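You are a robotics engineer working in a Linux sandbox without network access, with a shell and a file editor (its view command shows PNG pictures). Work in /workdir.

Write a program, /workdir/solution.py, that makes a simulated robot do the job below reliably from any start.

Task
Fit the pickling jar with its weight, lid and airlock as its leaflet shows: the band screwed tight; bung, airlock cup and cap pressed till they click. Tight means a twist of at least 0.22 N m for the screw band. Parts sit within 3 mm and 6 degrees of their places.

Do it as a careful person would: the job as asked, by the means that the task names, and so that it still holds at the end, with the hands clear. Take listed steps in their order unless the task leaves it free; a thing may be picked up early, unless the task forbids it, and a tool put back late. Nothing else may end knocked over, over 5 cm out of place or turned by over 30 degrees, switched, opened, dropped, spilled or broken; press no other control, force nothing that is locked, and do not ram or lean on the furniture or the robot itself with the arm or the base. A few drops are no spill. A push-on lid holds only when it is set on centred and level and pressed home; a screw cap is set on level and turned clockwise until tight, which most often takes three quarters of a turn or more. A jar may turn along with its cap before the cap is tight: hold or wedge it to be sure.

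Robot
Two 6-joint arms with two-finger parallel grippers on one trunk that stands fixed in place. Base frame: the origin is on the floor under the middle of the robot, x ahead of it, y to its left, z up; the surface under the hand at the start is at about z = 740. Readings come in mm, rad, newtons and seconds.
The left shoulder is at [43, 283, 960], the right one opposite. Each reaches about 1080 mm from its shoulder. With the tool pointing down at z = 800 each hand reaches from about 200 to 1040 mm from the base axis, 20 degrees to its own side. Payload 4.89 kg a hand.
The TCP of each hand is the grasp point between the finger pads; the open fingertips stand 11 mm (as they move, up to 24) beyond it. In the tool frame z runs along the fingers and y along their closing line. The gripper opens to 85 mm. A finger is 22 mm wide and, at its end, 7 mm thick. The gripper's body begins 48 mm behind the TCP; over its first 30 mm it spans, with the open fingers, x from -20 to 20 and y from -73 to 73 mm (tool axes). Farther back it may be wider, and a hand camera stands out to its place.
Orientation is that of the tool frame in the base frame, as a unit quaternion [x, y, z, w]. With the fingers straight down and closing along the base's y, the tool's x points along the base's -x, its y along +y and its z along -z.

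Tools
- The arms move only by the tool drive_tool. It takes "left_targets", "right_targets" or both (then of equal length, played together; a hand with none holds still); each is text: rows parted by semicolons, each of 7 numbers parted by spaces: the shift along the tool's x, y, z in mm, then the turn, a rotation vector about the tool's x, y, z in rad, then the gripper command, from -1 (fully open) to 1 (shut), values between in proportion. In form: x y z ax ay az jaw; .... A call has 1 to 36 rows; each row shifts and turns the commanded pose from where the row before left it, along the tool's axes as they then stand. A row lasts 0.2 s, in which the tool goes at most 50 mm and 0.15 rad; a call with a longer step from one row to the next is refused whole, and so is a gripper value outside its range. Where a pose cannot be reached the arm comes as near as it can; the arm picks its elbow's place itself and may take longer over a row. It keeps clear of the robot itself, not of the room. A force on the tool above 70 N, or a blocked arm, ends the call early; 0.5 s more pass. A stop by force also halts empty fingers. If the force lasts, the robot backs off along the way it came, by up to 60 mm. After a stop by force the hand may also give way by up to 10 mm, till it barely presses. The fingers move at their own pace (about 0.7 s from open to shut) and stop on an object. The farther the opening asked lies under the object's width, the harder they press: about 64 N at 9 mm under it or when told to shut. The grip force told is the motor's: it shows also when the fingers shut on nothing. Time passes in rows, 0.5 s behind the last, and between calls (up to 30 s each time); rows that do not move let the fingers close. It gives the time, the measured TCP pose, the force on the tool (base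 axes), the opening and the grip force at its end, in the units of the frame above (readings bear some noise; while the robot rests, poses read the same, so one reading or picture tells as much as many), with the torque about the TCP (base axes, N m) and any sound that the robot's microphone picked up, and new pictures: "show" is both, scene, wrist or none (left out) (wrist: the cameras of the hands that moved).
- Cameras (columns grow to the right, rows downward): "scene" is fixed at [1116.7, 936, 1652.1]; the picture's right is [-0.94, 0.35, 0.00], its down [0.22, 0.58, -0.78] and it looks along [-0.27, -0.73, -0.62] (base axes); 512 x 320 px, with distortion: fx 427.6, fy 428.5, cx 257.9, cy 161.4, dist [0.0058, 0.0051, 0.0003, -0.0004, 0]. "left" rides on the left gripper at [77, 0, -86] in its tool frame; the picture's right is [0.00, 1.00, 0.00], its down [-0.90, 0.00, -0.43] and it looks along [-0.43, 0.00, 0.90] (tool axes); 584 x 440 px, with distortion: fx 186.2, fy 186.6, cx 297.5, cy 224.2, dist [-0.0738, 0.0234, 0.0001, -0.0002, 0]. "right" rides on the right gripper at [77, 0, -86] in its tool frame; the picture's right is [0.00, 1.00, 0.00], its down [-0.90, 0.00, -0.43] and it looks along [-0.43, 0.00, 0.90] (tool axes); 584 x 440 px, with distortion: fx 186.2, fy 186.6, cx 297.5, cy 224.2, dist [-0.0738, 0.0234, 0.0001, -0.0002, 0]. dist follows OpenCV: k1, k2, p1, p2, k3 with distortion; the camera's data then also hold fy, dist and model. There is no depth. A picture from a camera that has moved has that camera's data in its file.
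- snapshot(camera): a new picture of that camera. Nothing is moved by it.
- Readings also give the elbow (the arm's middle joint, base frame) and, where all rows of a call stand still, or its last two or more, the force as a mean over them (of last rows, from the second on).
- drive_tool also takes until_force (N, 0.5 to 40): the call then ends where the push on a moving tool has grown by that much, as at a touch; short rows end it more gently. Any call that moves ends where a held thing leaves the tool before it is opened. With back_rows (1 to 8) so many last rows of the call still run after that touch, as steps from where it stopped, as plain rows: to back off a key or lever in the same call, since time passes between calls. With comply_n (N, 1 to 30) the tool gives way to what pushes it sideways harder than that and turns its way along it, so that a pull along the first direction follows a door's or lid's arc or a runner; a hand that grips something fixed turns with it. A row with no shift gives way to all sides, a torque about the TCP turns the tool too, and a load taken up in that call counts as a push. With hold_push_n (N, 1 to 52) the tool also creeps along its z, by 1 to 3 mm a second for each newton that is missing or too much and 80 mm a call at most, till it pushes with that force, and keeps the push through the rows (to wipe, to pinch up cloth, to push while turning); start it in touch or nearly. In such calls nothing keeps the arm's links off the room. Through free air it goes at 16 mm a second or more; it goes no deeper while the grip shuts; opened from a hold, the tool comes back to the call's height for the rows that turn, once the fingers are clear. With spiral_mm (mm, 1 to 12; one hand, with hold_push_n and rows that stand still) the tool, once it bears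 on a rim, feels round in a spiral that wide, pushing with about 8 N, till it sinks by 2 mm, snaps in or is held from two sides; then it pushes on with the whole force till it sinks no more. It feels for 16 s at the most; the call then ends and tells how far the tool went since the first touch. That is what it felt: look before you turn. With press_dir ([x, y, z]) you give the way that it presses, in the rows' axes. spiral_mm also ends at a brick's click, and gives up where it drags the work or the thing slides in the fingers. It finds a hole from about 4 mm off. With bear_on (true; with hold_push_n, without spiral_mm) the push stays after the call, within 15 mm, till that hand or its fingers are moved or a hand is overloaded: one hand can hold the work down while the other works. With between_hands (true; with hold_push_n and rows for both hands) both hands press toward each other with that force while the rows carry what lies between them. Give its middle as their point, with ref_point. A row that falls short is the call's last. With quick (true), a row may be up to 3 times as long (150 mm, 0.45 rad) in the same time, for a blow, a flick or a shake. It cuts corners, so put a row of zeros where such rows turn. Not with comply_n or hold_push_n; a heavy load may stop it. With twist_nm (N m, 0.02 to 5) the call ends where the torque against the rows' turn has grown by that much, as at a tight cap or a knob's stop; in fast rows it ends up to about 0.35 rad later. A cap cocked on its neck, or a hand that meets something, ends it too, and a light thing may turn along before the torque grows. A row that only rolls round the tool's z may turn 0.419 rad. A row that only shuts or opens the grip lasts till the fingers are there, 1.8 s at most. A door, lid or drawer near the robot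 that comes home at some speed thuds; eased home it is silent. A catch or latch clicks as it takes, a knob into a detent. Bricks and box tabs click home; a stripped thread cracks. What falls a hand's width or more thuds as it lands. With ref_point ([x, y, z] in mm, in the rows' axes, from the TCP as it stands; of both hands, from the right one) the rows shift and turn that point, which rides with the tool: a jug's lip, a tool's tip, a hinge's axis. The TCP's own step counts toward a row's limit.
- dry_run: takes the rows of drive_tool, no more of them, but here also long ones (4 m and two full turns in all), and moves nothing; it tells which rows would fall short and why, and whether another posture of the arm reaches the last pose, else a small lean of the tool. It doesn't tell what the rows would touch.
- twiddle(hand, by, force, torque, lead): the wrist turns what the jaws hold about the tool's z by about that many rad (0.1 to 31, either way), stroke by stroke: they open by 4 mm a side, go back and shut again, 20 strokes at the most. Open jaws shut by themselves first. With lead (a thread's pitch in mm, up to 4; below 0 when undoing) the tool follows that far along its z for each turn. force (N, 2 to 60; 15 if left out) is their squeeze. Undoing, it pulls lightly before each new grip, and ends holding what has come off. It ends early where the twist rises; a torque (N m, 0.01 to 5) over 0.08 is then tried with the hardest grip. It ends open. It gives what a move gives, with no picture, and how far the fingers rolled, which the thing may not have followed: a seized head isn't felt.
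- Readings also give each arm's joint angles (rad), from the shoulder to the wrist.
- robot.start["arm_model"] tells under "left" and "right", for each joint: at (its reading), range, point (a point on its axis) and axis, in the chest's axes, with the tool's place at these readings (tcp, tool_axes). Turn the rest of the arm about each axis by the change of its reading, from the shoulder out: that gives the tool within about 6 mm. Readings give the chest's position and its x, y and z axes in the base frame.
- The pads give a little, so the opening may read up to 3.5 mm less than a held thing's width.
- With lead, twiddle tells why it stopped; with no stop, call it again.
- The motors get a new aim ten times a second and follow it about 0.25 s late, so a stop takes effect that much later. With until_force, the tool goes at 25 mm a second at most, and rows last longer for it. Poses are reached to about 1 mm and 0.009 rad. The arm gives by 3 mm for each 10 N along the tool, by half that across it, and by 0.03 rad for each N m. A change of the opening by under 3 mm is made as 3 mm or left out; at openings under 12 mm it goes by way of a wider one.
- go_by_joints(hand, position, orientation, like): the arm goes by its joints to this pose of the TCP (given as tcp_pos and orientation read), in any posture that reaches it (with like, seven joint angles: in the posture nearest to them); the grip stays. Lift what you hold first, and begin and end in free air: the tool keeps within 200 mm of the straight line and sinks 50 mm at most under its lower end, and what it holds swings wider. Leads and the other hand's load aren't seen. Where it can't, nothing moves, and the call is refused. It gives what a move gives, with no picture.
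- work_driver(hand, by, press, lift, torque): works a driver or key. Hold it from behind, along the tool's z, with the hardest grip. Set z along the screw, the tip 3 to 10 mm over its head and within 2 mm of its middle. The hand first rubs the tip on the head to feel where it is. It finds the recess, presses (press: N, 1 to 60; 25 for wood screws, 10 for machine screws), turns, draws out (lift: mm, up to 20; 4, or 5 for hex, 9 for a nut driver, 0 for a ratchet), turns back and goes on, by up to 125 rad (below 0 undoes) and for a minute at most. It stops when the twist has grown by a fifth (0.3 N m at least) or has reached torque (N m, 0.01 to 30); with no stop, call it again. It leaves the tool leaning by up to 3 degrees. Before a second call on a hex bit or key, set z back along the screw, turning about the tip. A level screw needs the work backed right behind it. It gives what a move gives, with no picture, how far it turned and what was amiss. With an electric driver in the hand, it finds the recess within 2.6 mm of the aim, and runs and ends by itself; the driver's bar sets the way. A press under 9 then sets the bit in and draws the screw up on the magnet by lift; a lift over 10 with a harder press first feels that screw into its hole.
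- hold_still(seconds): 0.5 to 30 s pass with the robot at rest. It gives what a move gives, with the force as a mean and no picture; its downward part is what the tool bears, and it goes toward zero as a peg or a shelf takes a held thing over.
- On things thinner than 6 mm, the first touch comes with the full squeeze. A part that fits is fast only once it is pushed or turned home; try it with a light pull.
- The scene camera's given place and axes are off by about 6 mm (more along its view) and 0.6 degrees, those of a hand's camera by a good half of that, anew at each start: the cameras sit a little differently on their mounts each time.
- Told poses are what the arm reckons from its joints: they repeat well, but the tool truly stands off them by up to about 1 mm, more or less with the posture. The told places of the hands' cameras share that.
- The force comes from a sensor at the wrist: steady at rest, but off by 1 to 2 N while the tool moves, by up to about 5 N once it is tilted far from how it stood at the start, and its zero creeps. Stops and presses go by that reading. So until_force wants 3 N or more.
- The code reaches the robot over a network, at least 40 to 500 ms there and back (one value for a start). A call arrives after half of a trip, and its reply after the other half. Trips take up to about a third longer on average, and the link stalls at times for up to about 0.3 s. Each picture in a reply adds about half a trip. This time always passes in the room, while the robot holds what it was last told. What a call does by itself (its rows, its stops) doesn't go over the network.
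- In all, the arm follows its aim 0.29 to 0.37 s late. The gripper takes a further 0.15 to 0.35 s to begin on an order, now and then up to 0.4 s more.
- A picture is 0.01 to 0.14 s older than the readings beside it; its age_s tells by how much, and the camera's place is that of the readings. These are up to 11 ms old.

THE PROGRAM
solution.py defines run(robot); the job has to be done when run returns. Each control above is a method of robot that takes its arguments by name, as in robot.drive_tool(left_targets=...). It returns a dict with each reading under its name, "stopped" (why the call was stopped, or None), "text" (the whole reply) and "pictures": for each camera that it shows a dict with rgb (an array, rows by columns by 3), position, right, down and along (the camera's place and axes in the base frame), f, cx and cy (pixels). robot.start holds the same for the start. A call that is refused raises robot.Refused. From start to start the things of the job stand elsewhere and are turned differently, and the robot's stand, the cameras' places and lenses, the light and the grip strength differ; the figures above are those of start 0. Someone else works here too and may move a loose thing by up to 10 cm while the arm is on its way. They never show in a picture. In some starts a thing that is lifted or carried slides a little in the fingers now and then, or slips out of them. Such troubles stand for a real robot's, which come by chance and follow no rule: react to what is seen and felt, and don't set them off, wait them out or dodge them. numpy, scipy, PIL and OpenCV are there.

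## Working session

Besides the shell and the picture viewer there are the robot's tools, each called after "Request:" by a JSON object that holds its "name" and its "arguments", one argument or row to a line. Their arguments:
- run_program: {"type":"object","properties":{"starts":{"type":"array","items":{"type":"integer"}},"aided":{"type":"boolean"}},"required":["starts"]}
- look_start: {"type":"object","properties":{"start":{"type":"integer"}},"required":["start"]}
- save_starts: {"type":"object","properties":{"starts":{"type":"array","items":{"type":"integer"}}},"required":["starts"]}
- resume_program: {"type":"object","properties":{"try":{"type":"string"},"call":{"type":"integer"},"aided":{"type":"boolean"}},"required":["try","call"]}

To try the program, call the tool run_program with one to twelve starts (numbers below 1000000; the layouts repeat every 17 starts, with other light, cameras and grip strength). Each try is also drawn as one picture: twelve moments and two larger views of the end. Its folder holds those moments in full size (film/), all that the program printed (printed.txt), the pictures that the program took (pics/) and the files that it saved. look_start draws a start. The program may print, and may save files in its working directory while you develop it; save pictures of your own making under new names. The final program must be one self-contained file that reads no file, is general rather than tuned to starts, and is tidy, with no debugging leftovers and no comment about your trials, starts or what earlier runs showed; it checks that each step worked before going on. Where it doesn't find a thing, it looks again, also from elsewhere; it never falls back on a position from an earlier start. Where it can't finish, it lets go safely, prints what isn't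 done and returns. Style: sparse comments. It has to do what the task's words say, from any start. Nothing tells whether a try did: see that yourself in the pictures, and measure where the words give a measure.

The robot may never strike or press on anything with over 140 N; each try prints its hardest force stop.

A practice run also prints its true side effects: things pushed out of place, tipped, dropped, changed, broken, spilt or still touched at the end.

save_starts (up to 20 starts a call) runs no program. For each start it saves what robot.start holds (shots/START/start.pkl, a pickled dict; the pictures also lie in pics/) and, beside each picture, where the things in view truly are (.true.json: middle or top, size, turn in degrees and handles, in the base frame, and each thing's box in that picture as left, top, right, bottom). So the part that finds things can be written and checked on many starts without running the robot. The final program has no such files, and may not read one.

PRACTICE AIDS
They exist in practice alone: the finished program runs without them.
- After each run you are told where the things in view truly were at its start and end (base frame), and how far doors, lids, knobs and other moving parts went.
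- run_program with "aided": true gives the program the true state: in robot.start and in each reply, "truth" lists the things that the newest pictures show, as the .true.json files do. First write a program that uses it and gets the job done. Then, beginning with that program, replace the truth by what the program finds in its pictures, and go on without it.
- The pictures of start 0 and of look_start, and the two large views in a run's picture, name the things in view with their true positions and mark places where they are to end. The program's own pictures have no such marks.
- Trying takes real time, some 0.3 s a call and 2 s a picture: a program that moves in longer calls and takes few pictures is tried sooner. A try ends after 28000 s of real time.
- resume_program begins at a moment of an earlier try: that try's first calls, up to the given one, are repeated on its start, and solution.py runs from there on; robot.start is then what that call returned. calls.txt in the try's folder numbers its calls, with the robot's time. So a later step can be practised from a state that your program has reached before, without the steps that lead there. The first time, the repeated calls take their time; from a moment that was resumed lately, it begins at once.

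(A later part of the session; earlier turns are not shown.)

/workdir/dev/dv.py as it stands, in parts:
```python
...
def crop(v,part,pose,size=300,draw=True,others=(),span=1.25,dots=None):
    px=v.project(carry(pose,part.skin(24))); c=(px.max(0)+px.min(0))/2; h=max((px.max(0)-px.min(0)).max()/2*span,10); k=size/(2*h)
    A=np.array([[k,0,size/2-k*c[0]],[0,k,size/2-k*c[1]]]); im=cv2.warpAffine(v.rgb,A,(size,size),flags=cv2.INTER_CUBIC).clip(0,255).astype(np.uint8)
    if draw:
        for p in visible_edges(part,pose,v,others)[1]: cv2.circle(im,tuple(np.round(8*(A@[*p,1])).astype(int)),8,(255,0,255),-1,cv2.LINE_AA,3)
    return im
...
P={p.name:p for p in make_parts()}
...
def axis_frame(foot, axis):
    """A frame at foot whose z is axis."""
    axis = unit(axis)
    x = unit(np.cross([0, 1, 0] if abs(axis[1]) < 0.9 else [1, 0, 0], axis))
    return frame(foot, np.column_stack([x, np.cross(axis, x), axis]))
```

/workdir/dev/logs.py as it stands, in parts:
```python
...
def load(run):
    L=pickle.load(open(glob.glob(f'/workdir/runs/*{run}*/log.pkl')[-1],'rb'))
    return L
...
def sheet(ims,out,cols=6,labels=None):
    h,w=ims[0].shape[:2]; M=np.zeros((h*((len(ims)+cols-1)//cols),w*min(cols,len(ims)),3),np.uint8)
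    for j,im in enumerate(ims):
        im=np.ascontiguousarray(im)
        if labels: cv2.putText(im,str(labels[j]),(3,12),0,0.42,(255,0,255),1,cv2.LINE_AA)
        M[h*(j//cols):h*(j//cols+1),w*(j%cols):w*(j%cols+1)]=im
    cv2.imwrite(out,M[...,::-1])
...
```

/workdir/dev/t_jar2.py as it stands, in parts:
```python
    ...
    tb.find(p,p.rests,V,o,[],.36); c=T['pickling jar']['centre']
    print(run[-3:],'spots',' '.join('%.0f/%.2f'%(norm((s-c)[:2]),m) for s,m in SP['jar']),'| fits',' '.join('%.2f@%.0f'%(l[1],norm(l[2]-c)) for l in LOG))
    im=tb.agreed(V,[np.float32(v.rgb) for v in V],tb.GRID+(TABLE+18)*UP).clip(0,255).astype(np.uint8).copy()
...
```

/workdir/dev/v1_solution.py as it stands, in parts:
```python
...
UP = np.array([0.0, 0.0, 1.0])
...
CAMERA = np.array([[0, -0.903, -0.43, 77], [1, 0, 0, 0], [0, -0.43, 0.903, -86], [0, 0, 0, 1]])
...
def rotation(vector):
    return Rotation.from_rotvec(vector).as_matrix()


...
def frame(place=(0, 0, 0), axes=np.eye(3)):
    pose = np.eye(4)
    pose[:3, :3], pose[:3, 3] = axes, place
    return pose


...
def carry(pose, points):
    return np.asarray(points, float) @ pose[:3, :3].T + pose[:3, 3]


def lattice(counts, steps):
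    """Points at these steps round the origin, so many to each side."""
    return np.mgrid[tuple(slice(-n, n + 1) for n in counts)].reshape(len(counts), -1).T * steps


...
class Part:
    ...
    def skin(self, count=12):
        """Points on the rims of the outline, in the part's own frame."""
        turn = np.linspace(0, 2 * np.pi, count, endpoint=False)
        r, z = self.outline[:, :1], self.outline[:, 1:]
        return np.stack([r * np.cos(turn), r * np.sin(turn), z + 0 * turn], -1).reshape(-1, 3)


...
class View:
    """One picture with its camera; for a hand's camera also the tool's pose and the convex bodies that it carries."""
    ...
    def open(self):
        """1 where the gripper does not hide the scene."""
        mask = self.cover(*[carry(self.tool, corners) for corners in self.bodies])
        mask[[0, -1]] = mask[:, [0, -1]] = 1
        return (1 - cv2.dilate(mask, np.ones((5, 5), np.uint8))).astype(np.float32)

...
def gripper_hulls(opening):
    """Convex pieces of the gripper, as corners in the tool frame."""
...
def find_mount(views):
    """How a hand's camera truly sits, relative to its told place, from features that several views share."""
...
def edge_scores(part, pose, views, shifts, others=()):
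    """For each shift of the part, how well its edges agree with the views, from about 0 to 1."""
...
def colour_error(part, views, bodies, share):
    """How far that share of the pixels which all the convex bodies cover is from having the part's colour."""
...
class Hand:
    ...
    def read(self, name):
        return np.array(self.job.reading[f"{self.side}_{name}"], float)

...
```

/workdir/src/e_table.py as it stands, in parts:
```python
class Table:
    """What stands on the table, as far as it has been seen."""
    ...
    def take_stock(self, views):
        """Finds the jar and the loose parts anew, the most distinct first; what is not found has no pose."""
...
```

Request:
{"name": "run_program", "arguments": {
  "starts": [612,613,614,615,616,621,622,623,626,628]
}}

```text
start 612: the program ran to its end; ended at 1398 s after 605 calls; force stops 0; side effects: none; picture: runs/025_start612/film.png
truly, at the start (base frame, mm): pickling jar middle [833.0, -32.0, 807.0], turned 142.0 degrees; pickle follower middle [839.0, -184.0, 766.0], turned -67.0 degrees; stone weight middle [732.0, -358.0, 753.0], turned 22.0 degrees; pickling lid middle [757.0, -179.0, 756.0], turned 157.0 degrees; airlock bell middle [828.0, 128.0, 766.0], turned -126.0 degrees; screw band middle [867.0, -277.0, 754.0], turned 0.0 degrees; rubber bung middle [905.0, 110.0, 756.0], turned 129.0 degrees; airlock cup middle [745.0, 214.0, 763.0], turned -10.0 degrees; airlock cap middle [991.0, 229.0, 746.0], turned -130.0 degrees; pickling leaflet middle [585.0, 43.0, 873.0], turned 96.0 degrees; airlock tray middle [820.0, 170.0, 751.0], turned 90.0 degrees
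truly, at the end (base frame, mm): pickling jar middle [834.0, -30.0, 807.0], turned 138.0 degrees; pickle follower middle [834.0, -30.0, 852.0], turned -61.0 degrees; stone weight middle [833.0, -31.0, 849.0], turned 53.0 degrees; pickling lid middle [834.0, -30.0, 879.0], turned 161.0 degrees; airlock bell middle [828.0, 128.0, 766.0], turned -126.0 degrees; screw band middle [834.0, -30.0, 872.0], turned -81.0 degrees; rubber bung middle [835.0, -30.0, 890.0], turned 118.0 degrees; airlock cup middle [848.0, 198.0, 763.0], turned -179.0 degrees; airlock cap middle [991.0, 229.0, 746.0], turned -130.0 degrees; green t-shirt middle [741.0, -512.0, 772.0], its own corners (two of the hem, then the upper outer ends) [[745.0, -591.0, 741.0], [737.0, -519.0, 741.0], [839.0, -463.0, 741.0], [664.0, -567.0, 741.0]], the middle of its top edge [763.0, -428.0, 745.0], 21% lying open
truly, parts that move: brown carton back top flap turns from 90 (shut) to 0 (open) degrees: 0 at the start, 0 to 0 on the way, 0 at the end
Trying again: the cup is not where it was.
Trying again: the cup is not where it was.
Trying again: the cup has been moved.
Trying again: the cup is not where it was.
Trying again: the cup is not where it was.
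Trying again: the cup is not where it was.
Trying again: the cup is not where it was.
Stopped: the cup could not be fitted. Not fitted: cup, bell, cap.

start 613: the program ran to its end; ended at 782 s after 446 calls; force stops 0; side effects: none; picture: runs/025_start613/film.png
truly, at the start (base frame, mm): pickling jar middle [682.0, -64.0, 807.0], turned -108.0 degrees; pickle follower middle [788.0, -213.0, 766.0], turned -56.0 degrees; stone weight middle [677.0, -352.0, 759.0], turned -142.0 degrees; pickling lid middle [673.0, -233.0, 756.0], turned 90.0 degrees; airlock bell middle [641.0, 76.0, 766.0], turned -152.0 degrees; screw band middle [767.0, -327.0, 754.0], turned 0.0 degrees; rubber bung middle [706.0, 97.0, 756.0], turned 132.0 degrees; airlock cup middle [715.0, 183.0, 763.0], turned 57.0 degrees; airlock cap middle [869.0, 173.0, 746.0], turned 13.0 degrees; pickling leaflet middle [475.0, -79.0, 873.0], turned 94.0 degrees; jar lid tray middle [720.0, -280.0, 746.0], turned 90.0 degrees; green t-shirt middle [641.0, -562.0, 772.0], its own corners (two of the hem, then the upper outer ends) [[645.0, -641.0, 741.0], [637.0, -569.0, 741.0], [739.0, -513.0, 741.0], [564.0, -617.0, 741.0]], the middle of its top edge [663.0, -478.0, 745.0], 21% lying open; airlock tray middle [720.0, 120.0, 751.0], turned 90.0 degrees
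truly, at the end (base frame, mm): pickling jar middle [683.0, -63.0, 807.0], turned -109.0 degrees; pickle follower middle [682.0, -63.0, 852.0], turned -47.0 degrees; stone weight middle [683.0, -64.0, 849.0], turned -122.0 degrees; pickling lid middle [683.0, -62.0, 879.0], turned 98.0 degrees; airlock bell middle [683.0, -62.0, 925.0], turned -165.0 degrees; screw band middle [683.0, -63.0, 872.0], turned -76.0 degrees; rubber bung middle [683.0, -63.0, 890.0], turned 122.0 degrees; airlock cup middle [683.0, -63.0, 916.0], turned 109.0 degrees; airlock cap middle [683.0, -63.0, 948.0], turned -7.0 degrees; green t-shirt middle [641.0, -562.0, 772.0], its own corners (two of the hem, then the upper outer ends) [[645.0, -641.0, 741.0], [637.0, -569.0, 741.0], [739.0, -513.0, 741.0], [564.0, -617.0, 741.0]], the middle of its top edge [663.0, -478.0, 745.0], 21% lying open
The jar is fitted.

start 614: the program ran to its end; ended at 699 s after 461 calls; force stops 0; side effects: none; picture: runs/025_start614/film.png
truly, at the start (base frame, mm): pickling jar middle [606.0, -75.0, 807.0], turned 173.0 degrees; pickle follower middle [693.0, -214.0, 766.0], turned 23.0 degrees; stone weight middle [685.0, -428.0, 753.0], turned -109.0 degrees; pickling lid middle [623.0, -233.0, 756.0], turned 90.0 degrees; airlock bell middle [592.0, 115.0, 766.0], turned -47.0 degrees; screw band middle [717.0, -327.0, 754.0], turned 0.0 degrees; rubber bung middle [658.0, 87.0, 756.0], turned -88.0 degrees; airlock cup middle [635.0, 179.0, 763.0], turned -1.0 degrees; airlock cap middle [754.0, 250.0, 746.0], turned 171.0 degrees; jar lid tray middle [670.0, -280.0, 746.0], turned 90.0 degrees; pickling leaflet middle [414.0, -51.0, 873.0], turned 87.0 degrees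; airlock tray middle [658.0, 105.0, 751.0], turned 96.0 degrees; green t-shirt middle [591.0, -562.0, 772.0], its own corners (two of the hem, then the upper outer ends) [[595.0, -641.0, 741.0], [587.0, -569.0, 741.0], [689.0, -513.0, 741.0], [514.0, -617.0, 741.0]], the middle of its top edge [613.0, -478.0, 745.0], 21% lying open
truly, at the end (base frame, mm): pickling jar middle [607.0, -73.0, 807.0], turned 168.0 degrees; pickle follower middle [607.0, -73.0, 852.0], turned 28.0 degrees; stone weight middle [605.0, -73.0, 849.0], turned -74.0 degrees; pickling lid middle [606.0, -73.0, 879.0], turned 104.0 degrees; airlock bell middle [607.0, -74.0, 925.0], turned -58.0 degrees; screw band middle [607.0, -73.0, 872.0], turned -81.0 degrees; rubber bung middle [606.0, -73.0, 890.0], turned -79.0 degrees; airlock cup middle [606.0, -73.0, 916.0], turned 45.0 degrees; airlock cap middle [606.0, -73.0, 948.0], turned 141.0 degrees; green t-shirt middle [591.0, -562.0, 772.0], its own corners (two of the hem, then the upper outer ends) [[595.0, -641.0, 741.0], [587.0, -569.0, 741.0], [689.0, -513.0, 741.0], [514.0, -617.0, 741.0]], the middle of its top edge [613.0, -478.0, 745.0], 21% lying open; jar lid tray middle [670.0, -280.0, 746.0], turned 90.0 degrees
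The jar is fitted.

start 615: the program ran to its end; ended at 946 s after 514 calls; force stops 0; side effects: none; picture: runs/025_start615/film.png
truly, at the start (base frame, mm): pickling jar middle [726.0, 82.0, 807.0], turned 121.0 degrees; pickle follower middle [767.0, -83.0, 766.0], turned 90.0 degrees; stone weight middle [680.0, -275.0, 753.0], turned 160.0 degrees; pickling lid middle [673.0, -83.0, 756.0], turned 90.0 degrees; airlock bell middle [766.0, 262.0, 766.0], turned -22.0 degrees; screw band middle [767.0, -177.0, 754.0], turned 0.0 degrees; rubber bung middle [715.0, 235.0, 756.0], turned -178.0 degrees; airlock cup middle [592.0, 481.0, 757.0], turned -77.0 degrees; airlock cap middle [775.0, 342.0, 752.0], turned 83.0 degrees; pickling leaflet middle [483.0, 10.0, 873.0], turned 89.0 degrees; airlock tray middle [720.0, 270.0, 751.0], turned 90.0 degrees; jar lid tray middle [720.0, -130.0, 746.0], turned 90.0 degrees; green t-shirt middle [641.0, -412.0, 772.0], its own corners (two of the hem, then the upper outer ends) [[645.0, -491.0, 741.0], [637.0, -419.0, 741.0], [739.0, -363.0, 741.0], [564.0, -467.0, 741.0]], the middle of its top edge [663.0, -328.0, 745.0], 21% lying open
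truly, at the end (base frame, mm): pickling jar middle [728.0, 81.0, 807.0], turned 119.0 degrees; pickle follower middle [728.0, 81.0, 852.0], turned 98.0 degrees; stone weight middle [728.0, 82.0, 849.0], turned -178.0 degrees; pickling lid middle [728.0, 82.0, 879.0], turned 97.0 degrees; airlock bell middle [729.0, 81.0, 925.0], turned -41.0 degrees; screw band middle [728.0, 81.0, 872.0], turned -78.0 degrees; rubber bung middle [728.0, 82.0, 890.0], turned 173.0 degrees; airlock cup middle [728.0, 82.0, 916.0], turned 45.0 degrees; airlock cap middle [728.0, 82.0, 948.0], turned 58.0 degrees; green t-shirt middle [641.0, -412.0, 772.0], its own corners (two of the hem, then the upper outer ends) [[645.0, -491.0, 741.0], [637.0, -419.0, 741.0], [739.0, -363.0, 741.0], [564.0, -467.0, 741.0]], the middle of its top edge [663.0, -328.0, 745.0], 21% lying open
Trying again: the cap left the fingers.
The jar is fitted.

start 616: the program ran to its end; ended at 872 s after 489 calls; force stops 0; side effects: none; picture: runs/025_start616/film.png
truly, at the start (base frame, mm): pickling jar middle [747.0, -3.0, 807.0], turned -1.0 degrees; pickle follower middle [881.0, -123.0, 766.0], turned -149.0 degrees; stone weight middle [791.0, -254.0, 759.0], turned 110.0 degrees; pickling lid middle [773.0, -133.0, 756.0], turned 90.0 degrees; airlock bell middle [828.0, 263.0, 766.0], turned 130.0 degrees; screw band middle [867.0, -227.0, 754.0], turned 0.0 degrees; rubber bung middle [784.0, 217.0, 756.0], turned -159.0 degrees; airlock cup middle [966.0, 166.0, 757.0], turned -6.0 degrees; airlock cap middle [923.0, 360.0, 746.0], turned -117.0 degrees; pickling leaflet middle [576.0, 19.0, 873.0], turned 94.0 degrees; jar lid tray middle [820.0, -180.0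, 746.0], turned 90.0 degrees; airlock tray middle [825.0, 212.0, 751.0], turned 89.0 degrees; green t-shirt middle [741.0, -462.0, 772.0], its own corners (two of the hem, then the upper outer ends) [[745.0, -541.0, 741.0], [737.0, -469.0, 741.0], [839.0, -413.0, 741.0], [664.0, -517.0, 741.0]], the middle of its top edge [763.0, -378.0, 745.0], 21% lying open
truly, at the end (base frame, mm): pickling jar middle [746.0, -2.0, 807.0], turned 2.0 degrees; stone weight middle [746.0, -2.0, 849.0], turned 128.0 degrees; pickling lid middle [746.0, -2.0, 879.0], turned 78.0 degrees; airlock bell middle [746.0, -1.0, 925.0], turned 113.0 degrees; screw band middle [746.0, -2.0, 872.0], turned -74.0 degrees; rubber bung middle [746.0, -2.0, 890.0], turned -173.0 degrees; airlock cup middle [746.0, -2.0, 916.0], turned 162.0 degrees; airlock cap middle [746.0, -2.0, 948.0], turned -147.0 degrees; green t-shirt middle [741.0, -462.0, 772.0], its own corners (two of the hem, then the upper outer ends) [[745.0, -541.0, 741.0], [737.0, -469.0, 741.0], [839.0, -413.0, 741.0], [664.0, -517.0, 741.0]], the middle of its top edge [763.0, -378.0, 745.0], 21% lying open
Trying again: the lid is not where it was.
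The jar is fitted.

start 621: the program ran to its end; ended at 899 s after 575 calls; force stops 0; side effects: none; picture: runs/025_start621/film.png
truly, at the start (base frame, mm): pickling jar middle [830.0, 107.0, 807.0], turned 180.0 degrees; pickle follower middle [867.0, -83.0, 766.0], turned 90.0 degrees; stone weight middle [774.0, -271.0, 753.0], turned -136.0 degrees; pickling lid middle [773.0, -83.0, 756.0], turned 90.0 degrees; airlock bell middle [841.0, 227.0, 766.0], turned -108.0 degrees; screw band middle [800.0, -168.0, 754.0], turned -55.0 degrees; rubber bung middle [907.0, 252.0, 756.0], turned -80.0 degrees; airlock cup middle [679.0, 240.0, 757.0], turned -179.0 degrees; airlock cap middle [865.0, 429.0, 746.0], turned 35.0 degrees; pickling leaflet middle [570.0, 159.0, 873.0], turned 91.0 degrees; jar lid tray middle [820.0, -130.0, 746.0], turned 90.0 degrees; green t-shirt middle [741.0, -412.0, 772.0], its own corners (two of the hem, then the upper outer ends) [[745.0, -491.0, 741.0], [737.0, -419.0, 741.0], [839.0, -363.0, 741.0], [664.0, -467.0, 741.0]], the middle of its top edge [763.0, -328.0, 745.0], 21% lying open
truly, at the end (base frame, mm): pickling jar middle [832.0, 105.0, 807.0], turned 165.0 degrees; stone weight middle [832.0, 105.0, 849.0], turned 5.0 degrees; pickling lid middle [832.0, 104.0, 879.0], turned 92.0 degrees; airlock bell middle [830.0, 103.0, 925.0], turned -119.0 degrees; screw band middle [832.0, 105.0, 872.0], turned -6.0 degrees; rubber bung middle [832.0, 104.0, 890.0], turned -86.0 degrees; airlock cup middle [832.0, 104.0, 916.0], turned 104.0 degrees; airlock cap middle [832.0, 104.0, 948.0], turned 15.0 degrees; green t-shirt middle [741.0, -412.0, 772.0], its own corners (two of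 the hem, then the upper outer ends) [[745.0, -491.0, 741.0], [737.0, -419.0, 741.0], [839.0, -363.0, 741.0], [664.0, -467.0, 741.0]], the middle of its top edge [763.0, -328.0, 745.0], 21% lying open
Trying again: the lid has been moved.
Trying again: the lid is not where it was.
Trying again: the cup has been moved.
The jar is fitted.

start 622: the program ran to its end; ended at 659 s after 440 calls; force stops 0; side effects: none; picture: runs/025_start622/film.png
truly, at the start (base frame, mm): pickling jar middle [762.0, -29.0, 807.0], turned 154.0 degrees; pickle follower middle [798.0, -183.0, 766.0], turned -61.0 degrees; stone weight middle [733.0, -292.0, 759.0], turned 175.0 degrees; pickling lid middle [723.0, -183.0, 756.0], turned 90.0 degrees; airlock bell middle [738.0, 182.0, 766.0], turned -98.0 degrees; screw band middle [817.0, -277.0, 754.0], turned 0.0 degrees; rubber bung middle [690.0, 220.0, 756.0], turned 36.0 degrees; airlock cup middle [895.0, 166.0, 757.0], turned -4.0 degrees; airlock cap middle [810.0, 203.0, 752.0], turned -34.0 degrees; pickling leaflet middle [534.0, 17.0, 873.0], turned 90.0 degrees; airlock tray middle [770.0, 185.0, 751.0], turned 89.0 degrees; jar lid tray middle [770.0, -230.0, 746.0], turned 90.0 degrees; green t-shirt middle [691.0, -512.0, 772.0], its own corners (two of the hem, then the upper outer ends) [[695.0, -591.0, 741.0], [687.0, -519.0, 741.0], [789.0, -463.0, 741.0], [614.0, -567.0, 741.0]], the middle of its top edge [713.0, -428.0, 745.0], 21% lying open
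truly, at the end (base frame, mm): pickling jar middle [762.0, -28.0, 807.0], turned 149.0 degrees; pickle follower middle [762.0, -27.0, 852.0], turned -57.0 degrees; stone weight middle [762.0, -26.0, 849.0], turned -173.0 degrees; pickling lid middle [762.0, -28.0, 879.0], turned 94.0 degrees; airlock bell middle [762.0, -28.0, 925.0], turned -106.0 degrees; screw band middle [762.0, -28.0, 872.0], turned -80.0 degrees; rubber bung middle [762.0, -28.0, 890.0], turned 14.0 degrees; airlock cup middle [762.0, -28.0, 916.0], turned 105.0 degrees; airlock cap middle [762.0, -28.0, 948.0], turned -54.0 degrees; green t-shirt middle [691.0, -512.0, 772.0], its own corners (two of the hem, then the upper outer ends) [[695.0, -591.0, 741.0], [687.0, -519.0, 741.0], [789.0, -463.0, 741.0], [614.0, -567.0, 741.0]], the middle of its top edge [713.0, -428.0, 745.0], 21% lying open
The jar is fitted.

start 623: the program ran to its end; ended at 685 s after 437 calls; force stops 0; side effects: none; picture: runs/025_start623/film.png
truly, at the start (base frame, mm): pickling jar middle [740.0, -27.0, 807.0], turned 68.0 degrees; pickle follower middle [817.0, -183.0, 766.0], turned 90.0 degrees; stone weight middle [762.0, -274.0, 759.0], turned 167.0 degrees; pickling lid middle [723.0, -183.0, 756.0], turned 90.0 degrees; airlock bell middle [659.0, 278.0, 760.0], turned -89.0 degrees; screw band middle [704.0, -362.0, 748.0], turned 1.0 degrees; rubber bung middle [813.0, 155.0, 756.0], turned 69.0 degrees; airlock cup middle [697.0, 118.0, 763.0], turned -88.0 degrees; airlock cap middle [947.0, 215.0, 746.0], turned -107.0 degrees; pickling leaflet middle [534.0, -131.0, 873.0], turned 90.0 degrees; jar lid tray middle [770.0, -230.0, 746.0], turned 90.0 degrees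; green t-shirt middle [691.0, -512.0, 772.0], its own corners (two of the hem, then the upper outer ends) [[695.0, -591.0, 741.0], [687.0, -519.0, 741.0], [789.0, -463.0, 741.0], [614.0, -567.0, 741.0]], the middle of its top edge [713.0, -428.0, 745.0], 21% lying open
truly, at the end (base frame, mm): pickling jar middle [740.0, -26.0, 807.0], turned 66.0 degrees; stone weight middle [739.0, -26.0, 849.0], turned -171.0 degrees; pickling lid middle [740.0, -26.0, 879.0], turned 94.0 degrees; airlock bell middle [739.0, -27.0, 925.0], turned -111.0 degrees; screw band middle [740.0, -26.0, 872.0], turned -67.0 degrees; rubber bung middle [740.0, -26.0, 890.0], turned 60.0 degrees; airlock cup middle [740.0, -26.0, 916.0], turned -104.0 degrees; airlock cap middle [740.0, -26.0, 948.0], turned -127.0 degrees; green t-shirt middle [691.0, -512.0, 772.0], its own corners (two of the hem, then the upper outer ends) [[695.0, -591.0, 741.0], [687.0, -519.0, 741.0], [789.0, -463.0, 741.0], [614.0, -567.0, 741.0]], the middle of its top edge [713.0, -428.0, 745.0], 21% lying open
The jar is fitted.

start 626: the program ran to its end; ended at 939 s after 498 calls; force stops 0; side effects: none; picture: runs/025_start626/film.png
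truly, at the start (base frame, mm): pickling jar middle [841.0, -21.0, 807.0], turned 131.0 degrees; pickle follower middle [867.0, -181.0, 766.0], turned 92.0 degrees; stone weight middle [755.0, -304.0, 759.0], turned -177.0 degrees; pickling lid middle [773.0, -184.0, 756.0], turned 92.0 degrees; airlock bell middle [751.0, 172.0, 766.0], turned 89.0 degrees; screw band middle [866.0, -255.0, 754.0], turned 77.0 degrees; rubber bung middle [856.0, 91.0, 756.0], turned -123.0 degrees; airlock cup middle [812.0, 244.0, 763.0], turned 1.0 degrees; airlock cap middle [1011.0, 192.0, 746.0], turned -33.0 degrees; pickling leaflet middle [566.0, -3.0, 873.0], turned 92.0 degrees; jar lid tray middle [822.0, -229.0, 746.0], turned 92.0 degrees; airlock tray middle [820.0, 170.0, 751.0], turned 90.0 degrees
truly, at the end (base frame, mm): pickling jar middle [841.0, -22.0, 807.0], turned 127.0 degrees; stone weight middle [843.0, -23.0, 849.0], turned -169.0 degrees; pickling lid middle [842.0, -23.0, 879.0], turned 99.0 degrees; airlock bell middle [842.0, -23.0, 925.0], turned 59.0 degrees; screw band middle [841.0, -22.0, 872.0], turned -3.0 degrees; rubber bung middle [842.0, -23.0, 890.0], turned -120.0 degrees; airlock cup middle [841.0, -23.0, 916.0], turned -16.0 degrees; airlock cap middle [841.0, -23.0, 948.0], turned -44.0 degrees; green t-shirt middle [741.0, -512.0, 772.0], its own corners (two of the hem, then the upper outer ends) [[745.0, -591.0, 741.0], [737.0, -519.0, 741.0], [839.0, -463.0, 741.0], [664.0, -567.0, 741.0]], the middle of its top edge [763.0, -428.0, 745.0], 21% lying open
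Trying again: the cup is not where it was.
Trying again: the cap is not fast.
The jar is fitted.

start 628: the program ran to its end; ended at 827 s after 551 calls; force stops 0; side effects: none; picture: runs/025_start628/film.png
truly, at the start (base frame, mm): pickling jar middle [715.0, -100.0, 807.0], turned 49.0 degrees; pickle follower middle [767.0, -233.0, 766.0], turned 90.0 degrees; stone weight middle [656.0, -294.0, 759.0], turned 91.0 degrees; pickling lid middle [673.0, -233.0, 756.0], turned 90.0 degrees; airlock bell middle [707.0, 104.0, 766.0], turned 76.0 degrees; screw band middle [767.0, -327.0, 754.0], turned 0.0 degrees; rubber bung middle [793.0, 31.0, 756.0], turned -175.0 degrees; airlock cup middle [639.0, 72.0, 763.0], turned -36.0 degrees; airlock cap middle [826.0, 254.0, 746.0], turned 75.0 degrees; pickling leaflet middle [479.0, -75.0, 873.0], turned 87.0 degrees; airlock tray middle [712.0, 111.0, 751.0], turned 86.0 degrees; jar lid tray middle [720.0, -280.0, 746.0], turned 90.0 degrees
truly, at the end (base frame, mm): pickling jar middle [717.0, -99.0, 807.0], turned 48.0 degrees; stone weight middle [717.0, -101.0, 849.0], turned 102.0 degrees; pickling lid middle [717.0, -100.0, 879.0], turned 96.0 degrees; airlock bell middle [717.0, -100.0, 925.0], turned 65.0 degrees; screw band middle [717.0, -99.0, 872.0], turned -76.0 degrees; rubber bung middle [717.0, -100.0, 890.0], turned -171.0 degrees; airlock cup middle [717.0, -100.0, 916.0], turned 87.0 degrees; airlock cap middle [717.0, -100.0, 948.0], turned 45.0 degrees; green t-shirt middle [641.0, -562.0, 772.0], its own corners (two of the hem, then the upper outer ends) [[645.0, -641.0, 741.0], [637.0, -569.0, 741.0], [739.0, -513.0, 741.0], [564.0, -617.0, 741.0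]], the middle of its top edge [663.0, -478.0, 745.0], 21% lying open
Trying again: the weight left the fingers.
Trying again: the cup has been moved.
The jar is fitted.
```

```bash
cd /workdir; ls runs/025_start612; ls runs/025_start612/pics | wc -l; ls runs/025_start612/pics | tail -4; cat runs/025_start612/pics/$(ls runs/025_start612/pics | grep json | tail -1) | head -c 900; echo; sed -n '300,312p' runs/025_start612/calls.txt | cut -c1-200
```

```text
calls.txt
film
film.png
pics
printed.txt
solution.py
398
659_left.json
659_left.png
661_left.json
661_left.png
{"position": [791.0, 110.5, 912.0], "right": [0.4485, 0.8937, -0.004], "down": [0.7693, -0.3838, 0.5109], "along": [0.4551, -0.2323, -0.8596], "f": 186.2, "cx": 297.5, "cy": 224.2, "fy": 186.6, "dist": [-0.0738, 0.0234, 0.0001, -0.0002, 0], "model": "radial", "age_s": 0.042}
300 577.7 s drive_tool
301 583.1 s drive_tool
302 588.1 s drive_tool
303 588.4 s snapshot
304 592.0 s drive_tool
305 592.2 s snapshot
306 594.2 s drive_tool
307 595.7 s drive_tool
308 598.5 s drive_tool
309 600.1 s drive_tool
310 603.3 s drive_tool
311 603.7 s snapshot
312 606.8 s drive_tool
```

View /workdir/runs/025_start612/film.png

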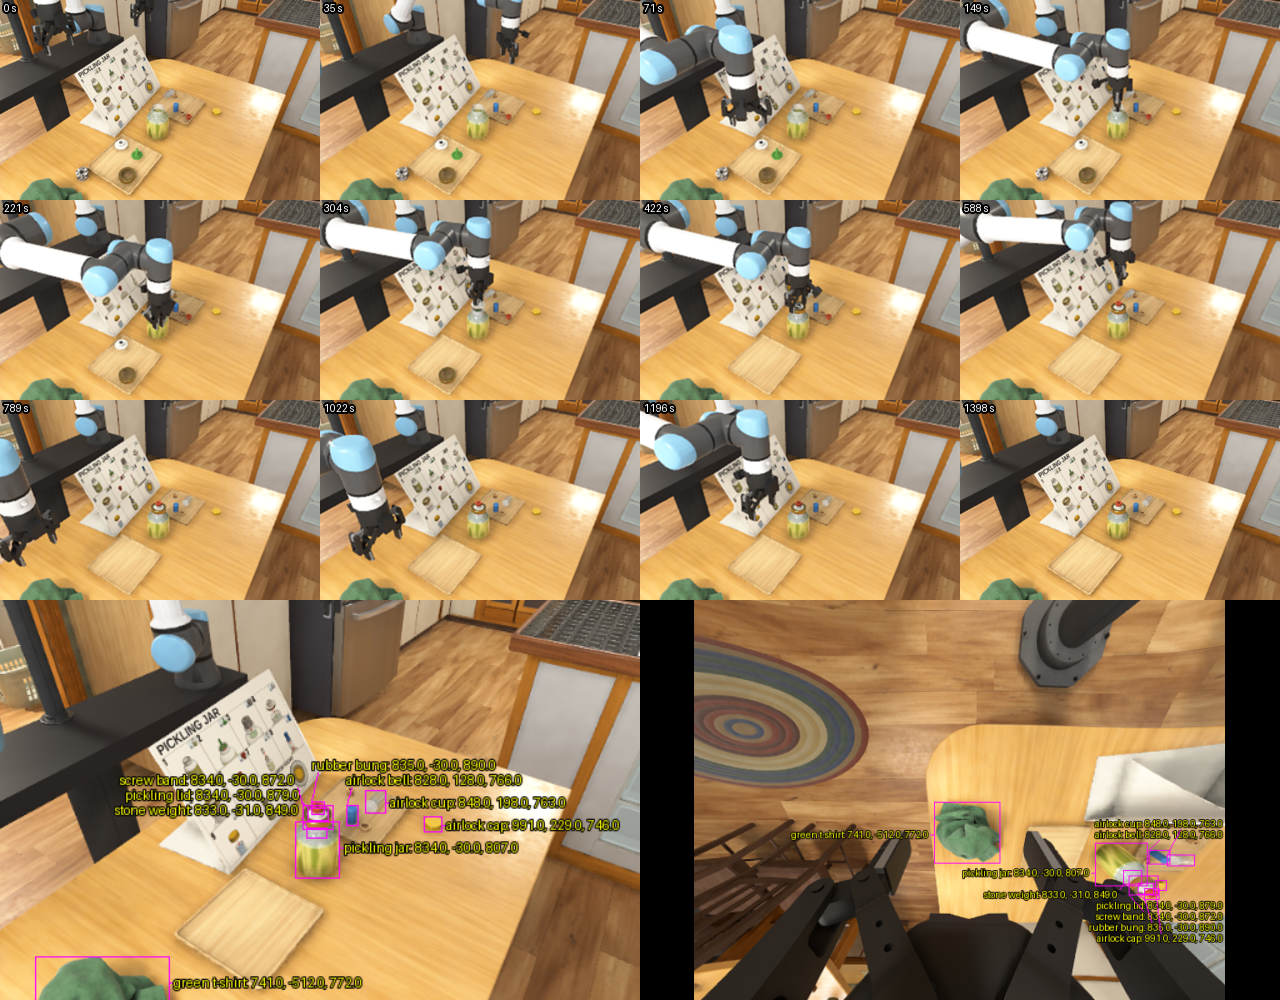

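```bash
cd /workdir; cat dev/logs.py | head -20; python3 - <<'P'
import glob,json
for f in sorted(glob.glob('runs/025_start612/pics/*.json')):
    n=f.split('/')[-1][:-5]; j=json.load(open(f))
    if int(n[:3])>345 or int(n[:3])<3: print(n.replace('_left','L').replace('_right','R'),*[int(x) for x in j['position']],end=' | ')
P
```

```text
import sys,pickle,numpy as np,cv2,glob
NAMES={'jar':'pickling jar','follower':'pickle follower','weight':'stone weight','lid':'pickling lid','band':'screw band','bung':'rubber bung','cup':'airlock cup','bell':'airlock bell','cap':'airlock cap'}
def load(run):
    L=pickle.load(open(glob.glob(f'/workdir/runs/*{run}*/log.pkl')[-1],'rb'))
    return L
def rgb(e): return cv2.imdecode(e['png'],1)
def pic(e): return dict(e['pic'],rgb=rgb(e))
def sheet(ims,out,cols=6,labels=None):
    h,w=ims[0].shape[:2]; M=np.zeros((h*((len(ims)+cols-1)//cols),w*min(cols,len(ims)),3),np.uint8)
    for j,im in enumerate(ims):
        im=np.ascontiguousarray(im)
        if labels: cv2.putText(im,str(labels[j]),(3,12),0,0.42,(255,0,255),1,cv2.LINE_AA)
        M[h*(j//cols):h*(j//cols+1),w*(j%cols):w*(j%cols+1)]=im
    cv2.imwrite(out,M[...,::-1])
if __name__=='__main__':
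    np.set_printoptions(suppress=True,precision=1)
    if sys.argv[1]=='held':
        for run in sys.argv[2:]:
            for i,e in enumerate(load(run)):
                if e.get('load'):
000L 483 249 1163 | 000R 452 -185 1198 | 000_scene 1233 -647 1484 | 347R 742 -13 1031 | 349R 788 -113 1031 | 355R 798 -45 1031 | 357R 803 -120 1031 | 361L 750 79 923 | 364L 692 99 892 | 366L 725 221 892 | 368L 724 139 916 | 371L 738 185 898 | 373L 801 181 881 | 376L 735 169 895 | 380L 735 169 868 | 392L 751 299 909 | 394L 946 298 911 | 399L 800 247 1075 | 401L 719 241 1074 | 403L 678 310 1076 | 405L 720 378 1076 | 407L 800 371 1076 | 409L 677 170 1099 | 411L 753 210 1034 | 413L 658 460 1064 | 417R 800 -247 1076 | 420R 720 -241 1076 | 422R 678 -310 1076 | 424R 721 -378 1075 | 426R 800 -372 1076 | 428R 677 -169 1099 | 430R 753 -211 1034 | 432R 658 -460 1066 | 437L 752 301 912 | 439L 946 300 910 | 443L 864 152 1076 | 445L 784 146 1076 | 447L 743 214 1075 | 449L 785 283 1076 | 451L 864 278 1076 | 453L 742 75 1099 | 455L 818 116 1034 | 458L 721 364 1065 | 462R 867 -154 1077 | 464R 785 -146 1076 | 466R 743 -215 1075 | 468R 785 -283 1076 | 470R 865 -277 1076 | 472R 742 -75 1100 | 474R 818 -115 1035 | 476R 722 -364 1065 | 481L 865 159 911 | 483L 789 161 909 | 486L 826 210 892 | 490L 846 198 1075 | 492L 764 191 1075 | 494L 723 259 1075 | 496L 764 328 1075 | 498L 844 321 1075 | 501L 721 120 1099 | 503L 798 160 1034 | 505L 704 410 1065 | 509R 845 -197 1074 | 511R 765 -191 1076 | 513R 724 -261 1076 | 515R 765 -328 1076 | 517R 845 -321 1076 | 519R 722 -120 1100 | 521R 798 -160 1034 | 523R 702 -409 1066 | 528L 787 120 913 | 530L 856 142 914 | 534L 801 248 1075 | 536L 720 241 1075 | 538L 677 309 1075 | 540L 719 379 1075 | 542L 800 372 1075 | 544L 677 168 1098 | 546L 753 209 1034 | 548L 657 460 1064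 | 553R 799 -247 1077 | 555R 720 -241 1075 | 557R 678 -310 1076 | 559R 720 -378 1076 | 561R 801 -372 1076 | 563R 676 -170 1100 | 565R 754 -210 1034 | 567R 659 -460 1065 | 572L 751 300 910 | 574L 946 301 911 | 578L 865 153 1075 | 580L 784 147 1076 | 582L 742 214 1075 | 584L 784 283 1075 | 586L 866 276 1075 | 588L 741 75 1099 | 590L 818 116 1034 | 592L 722 365 1065 | 596R 865 -152 1076 | 598R 785 -147 1076 | 601R 743 -214 1076 | 603R 785 -284 1075 | 605R 865 -277 1076 | 607R 742 -74 1099 | 609R 818 -115 1035 | 611R 722 -364 1065 | 614L 404 20 897 | 617L 418 109 879 | 622L 845 199 1074 | 624L 764 191 1074 | 626L 723 260 1075 | 628L 765 328 1076 | 630L 845 322 1075 | 632L 721 120 1098 | 634L 798 160 1033 | 636L 702 409 1066 | 640R 846 -199 1078 | 642R 765 -191 1076 | 644R 723 -260 1076 | 646R 765 -328 1075 | 649R 845 -321 1076 | 651R 722 -120 1098 | 653R 798 -160 1035 | 655R 704 -410 1066 | 659L 823 177 914 | 661L 791 110 912 | 
```

```bash
cd /workdir; export OMP_NUM_THREADS=1 OPENBLAS_NUM_THREADS=1; cat > dev/raw.py <<'P'
exec(open('/workdir/dev/dv.py').read())
import json
def files(run): return {int(f.split('/')[-1][:3]):f[:-5] for f in sorted(glob.glob(f'/workdir/runs/*{run}/pics/*.json')) if '000_' not in f}
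def raw(f,mount=np.eye(4),w=85.2):
    j=json.load(open(f+'.json')); j['rgb']=cv2.imread(f+'.png')[...,::-1].copy(); v=View(j)
    u,_,vt=np.linalg.svd(CAMERA[:3,:3]); C=frame(CAMERA[:3,3],u@vt)
    return View(j,mount,v.told@inv(C),gripper_hulls(w))
def mounts(run):
    f=f'/workdir/v/rawmount_{run}.npy'
    if not os.path.exists(f):
        F=list(files(run).values())[:20]; np.save(f,[find_mount([raw(x) for x in F if x.endswith(s)]) for s in('left','right')])
    return dict(zip(('left','right'),np.load(f)))
P
cat > dev/t_612.py <<'P'
exec(open('/workdir/dev/raw.py').read())
F=files('025_start612'); M=mounts('025_start612'); print(M['left'][:3,3],M['right'][:3,3])
cup=P['cup']; ims=[]; lab=[]
for n in (366,368,392,394,437,439,481,483,486,528,530,572,574,659,661):
    v=raw(F[n],M['left'],45); c=np.array([745,214,763.] if n<370 else [848,198,763.])
    ims.append(crop(v,cup,frame(c-33*UP),250,False,span=1.5)); lab.append(n)
sheet(ims,'/workdir/v/j.png',5,lab)
P
python3 dev/t_612.py
```

```text
[0.52 1.88 1.25] [-1.19  0.6  -3.2 ]
```

View /workdir/v/j.png

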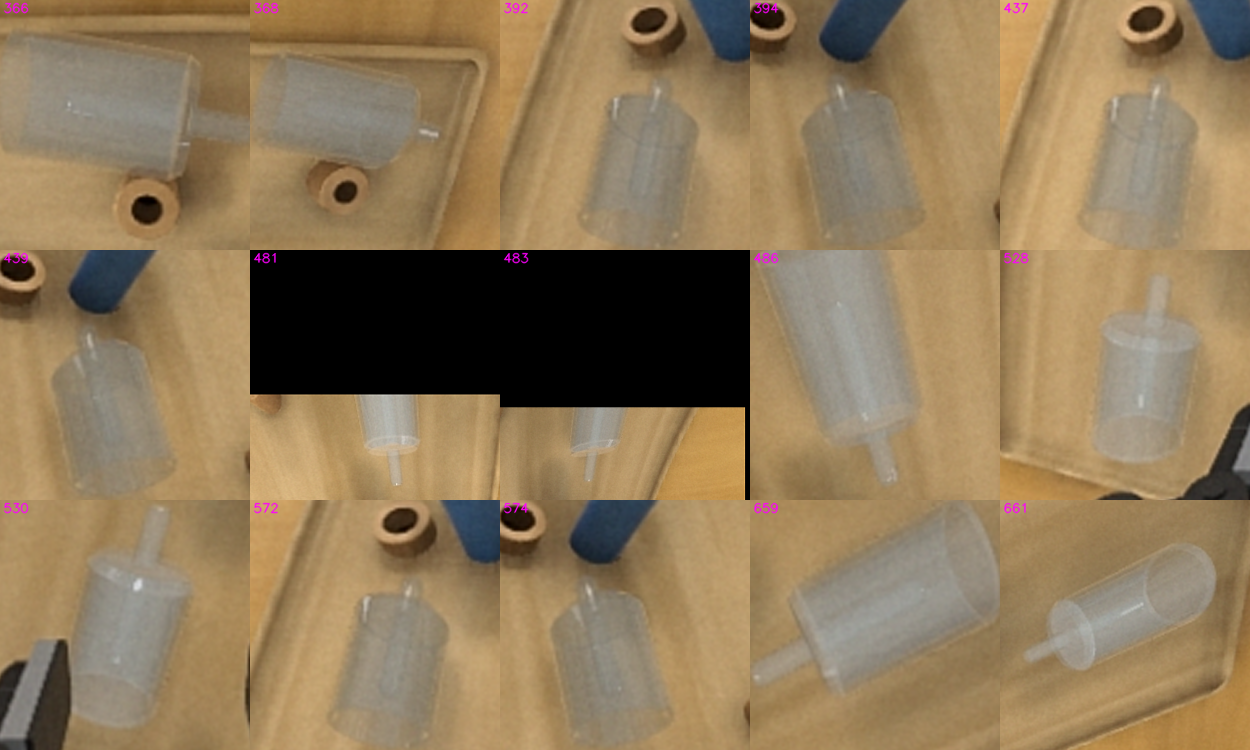

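```bash
cd /workdir; export OMP_NUM_THREADS=1 OPENBLAS_NUM_THREADS=1; cat > dev/t_612b.py <<'P'
exec(open('/workdir/dev/raw.py').read())
F=files('025_start612'); M=mounts('025_start612')
cup=P['cup']; ims=[]; lab=[]; c=np.array([848,198,763.]); true=axis_frame(c-33.2*np.array([0,1,0]),[0.0175,1,0])
for pair in ((392,394),(437,439),(528,530),(572,574),(659,661)):
    V=[raw(F[n],M['left'],45) for n in pair]
    s,pose=match_resting(cup,[true],V,lattice((2,2,1),2),[])
    print(pair,'%.2f'%s,carry(pose,UP*33.2),pose[:3,2],'edges',[round(edge_scores(cup,pose,[v],np.zeros((1,3)))[0],2) for v in V],'colour',colour_error(cup,V,[carry(pose,cup.skin())],.25),'faint',[round(v.faint,1) for v in V])
    for v,n in zip(V,pair): ims.append(crop(v,cup,pose,250,True,span=1.3)); lab.append(n)
sheet(ims,'/workdir/v/j.png',5,lab)
K=list(F)
for a,b in ((399,432),(443,476),(490,523),(534,567),(578,611),(622,655)):
    V=[raw(F[n],M[F[n].split('_')[-1]]) for n in K if a<=n<=b]; tb=Table(); tb.leaflet=frame((585,43,740),rotation([0,0,np.radians(6)])); tb.stack=tb.parts[:6]; p=tb.parts[6]; p.lifted=True
    LOG=[]; _mr=match_resting
    def match_resting(part,*x):
        r=_mr(part,*x); part.name=='cup' and LOG.append('%.2f@%.0f'%(r[0],norm(carry(r[1],UP*33.2)-c))); return r
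    tb.take_stock(V); match_resting=_mr; print(a,None if p.pose is None else (p.middle,p.pose[:3,2]),*LOG,flush=True)
P
python3 dev/t_612b.py
```

```text
(392, 394) 0.39 [848.34 198.72 762.59] [-0.03  1.    0.01] edges [np.float64(0.37), np.float64(0.4)] colour 0 faint [3.0, 3.0]
(437, 439) 0.42 [848.53 198.76 762.75] [-0.03  1.    0.  ] edges [np.float64(0.44), np.float64(0.4)] colour 0 faint [3.0, 3.0]
(528, 530) 0.47 [848.26 202.5  761.73] [-0.01  1.   -0.03] edges [np.float64(0.49), np.float64(0.46)] colour 0 faint [3.0, 3.0]
(572, 574) 0.41 [848.52 198.56 762.22] [-0.03  1.    0.01] edges [np.float64(0.41), np.float64(0.41)] colour 0 faint [3.0, 3.0]
(659, 661) 0.51 [849.49 198.86 761.69] [-0.02  1.    0.04] edges [np.float64(0.51), np.float64(0.5)] colour 0 faint [3.0, 3.0]
399 (array([849.71, 197.77, 763.  ]), array([0., 1., 0.])) 0.49@6 0.24@81 0.13@459 0.21@396 0.16@380 0.22@390 0.18@384 0.17@395
443 (array([848.98, 200.36, 763.  ]), array([-0.02,  1.  ,  0.  ])) 0.49@6 0.15@300 0.14@517 0.20@391 0.28@80 0.18@387 0.16@588
490 (array([849.  , 198.78, 763.  ]), array([0., 1., 0.])) 0.52@2 0.10@334 0.27@79 0.16@380 0.16@406 0.16@393 0.27@410 0.28@410
534 (array([849.74, 197.66, 763.  ]), array([-0.01,  1.  ,  0.  ])) 0.49@5 0.19@83 0.12@462 0.19@409 0.19@389 0.16@384 0.17@410
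578 (array([849.07, 199.11, 763.  ]), array([-0.,  1.,  0.])) 0.50@3 0.15@299 0.12@511 0.28@80 0.20@391 0.19@375 0.17@386 0.20@381
622 (array([848.5 , 198.61, 763.  ]), array([-0.03,  1.  ,  0.  ])) 0.54@2 0.09@330 0.26@80 0.17@406 0.15@382 0.28@410 0.16@506 0.17@387
```

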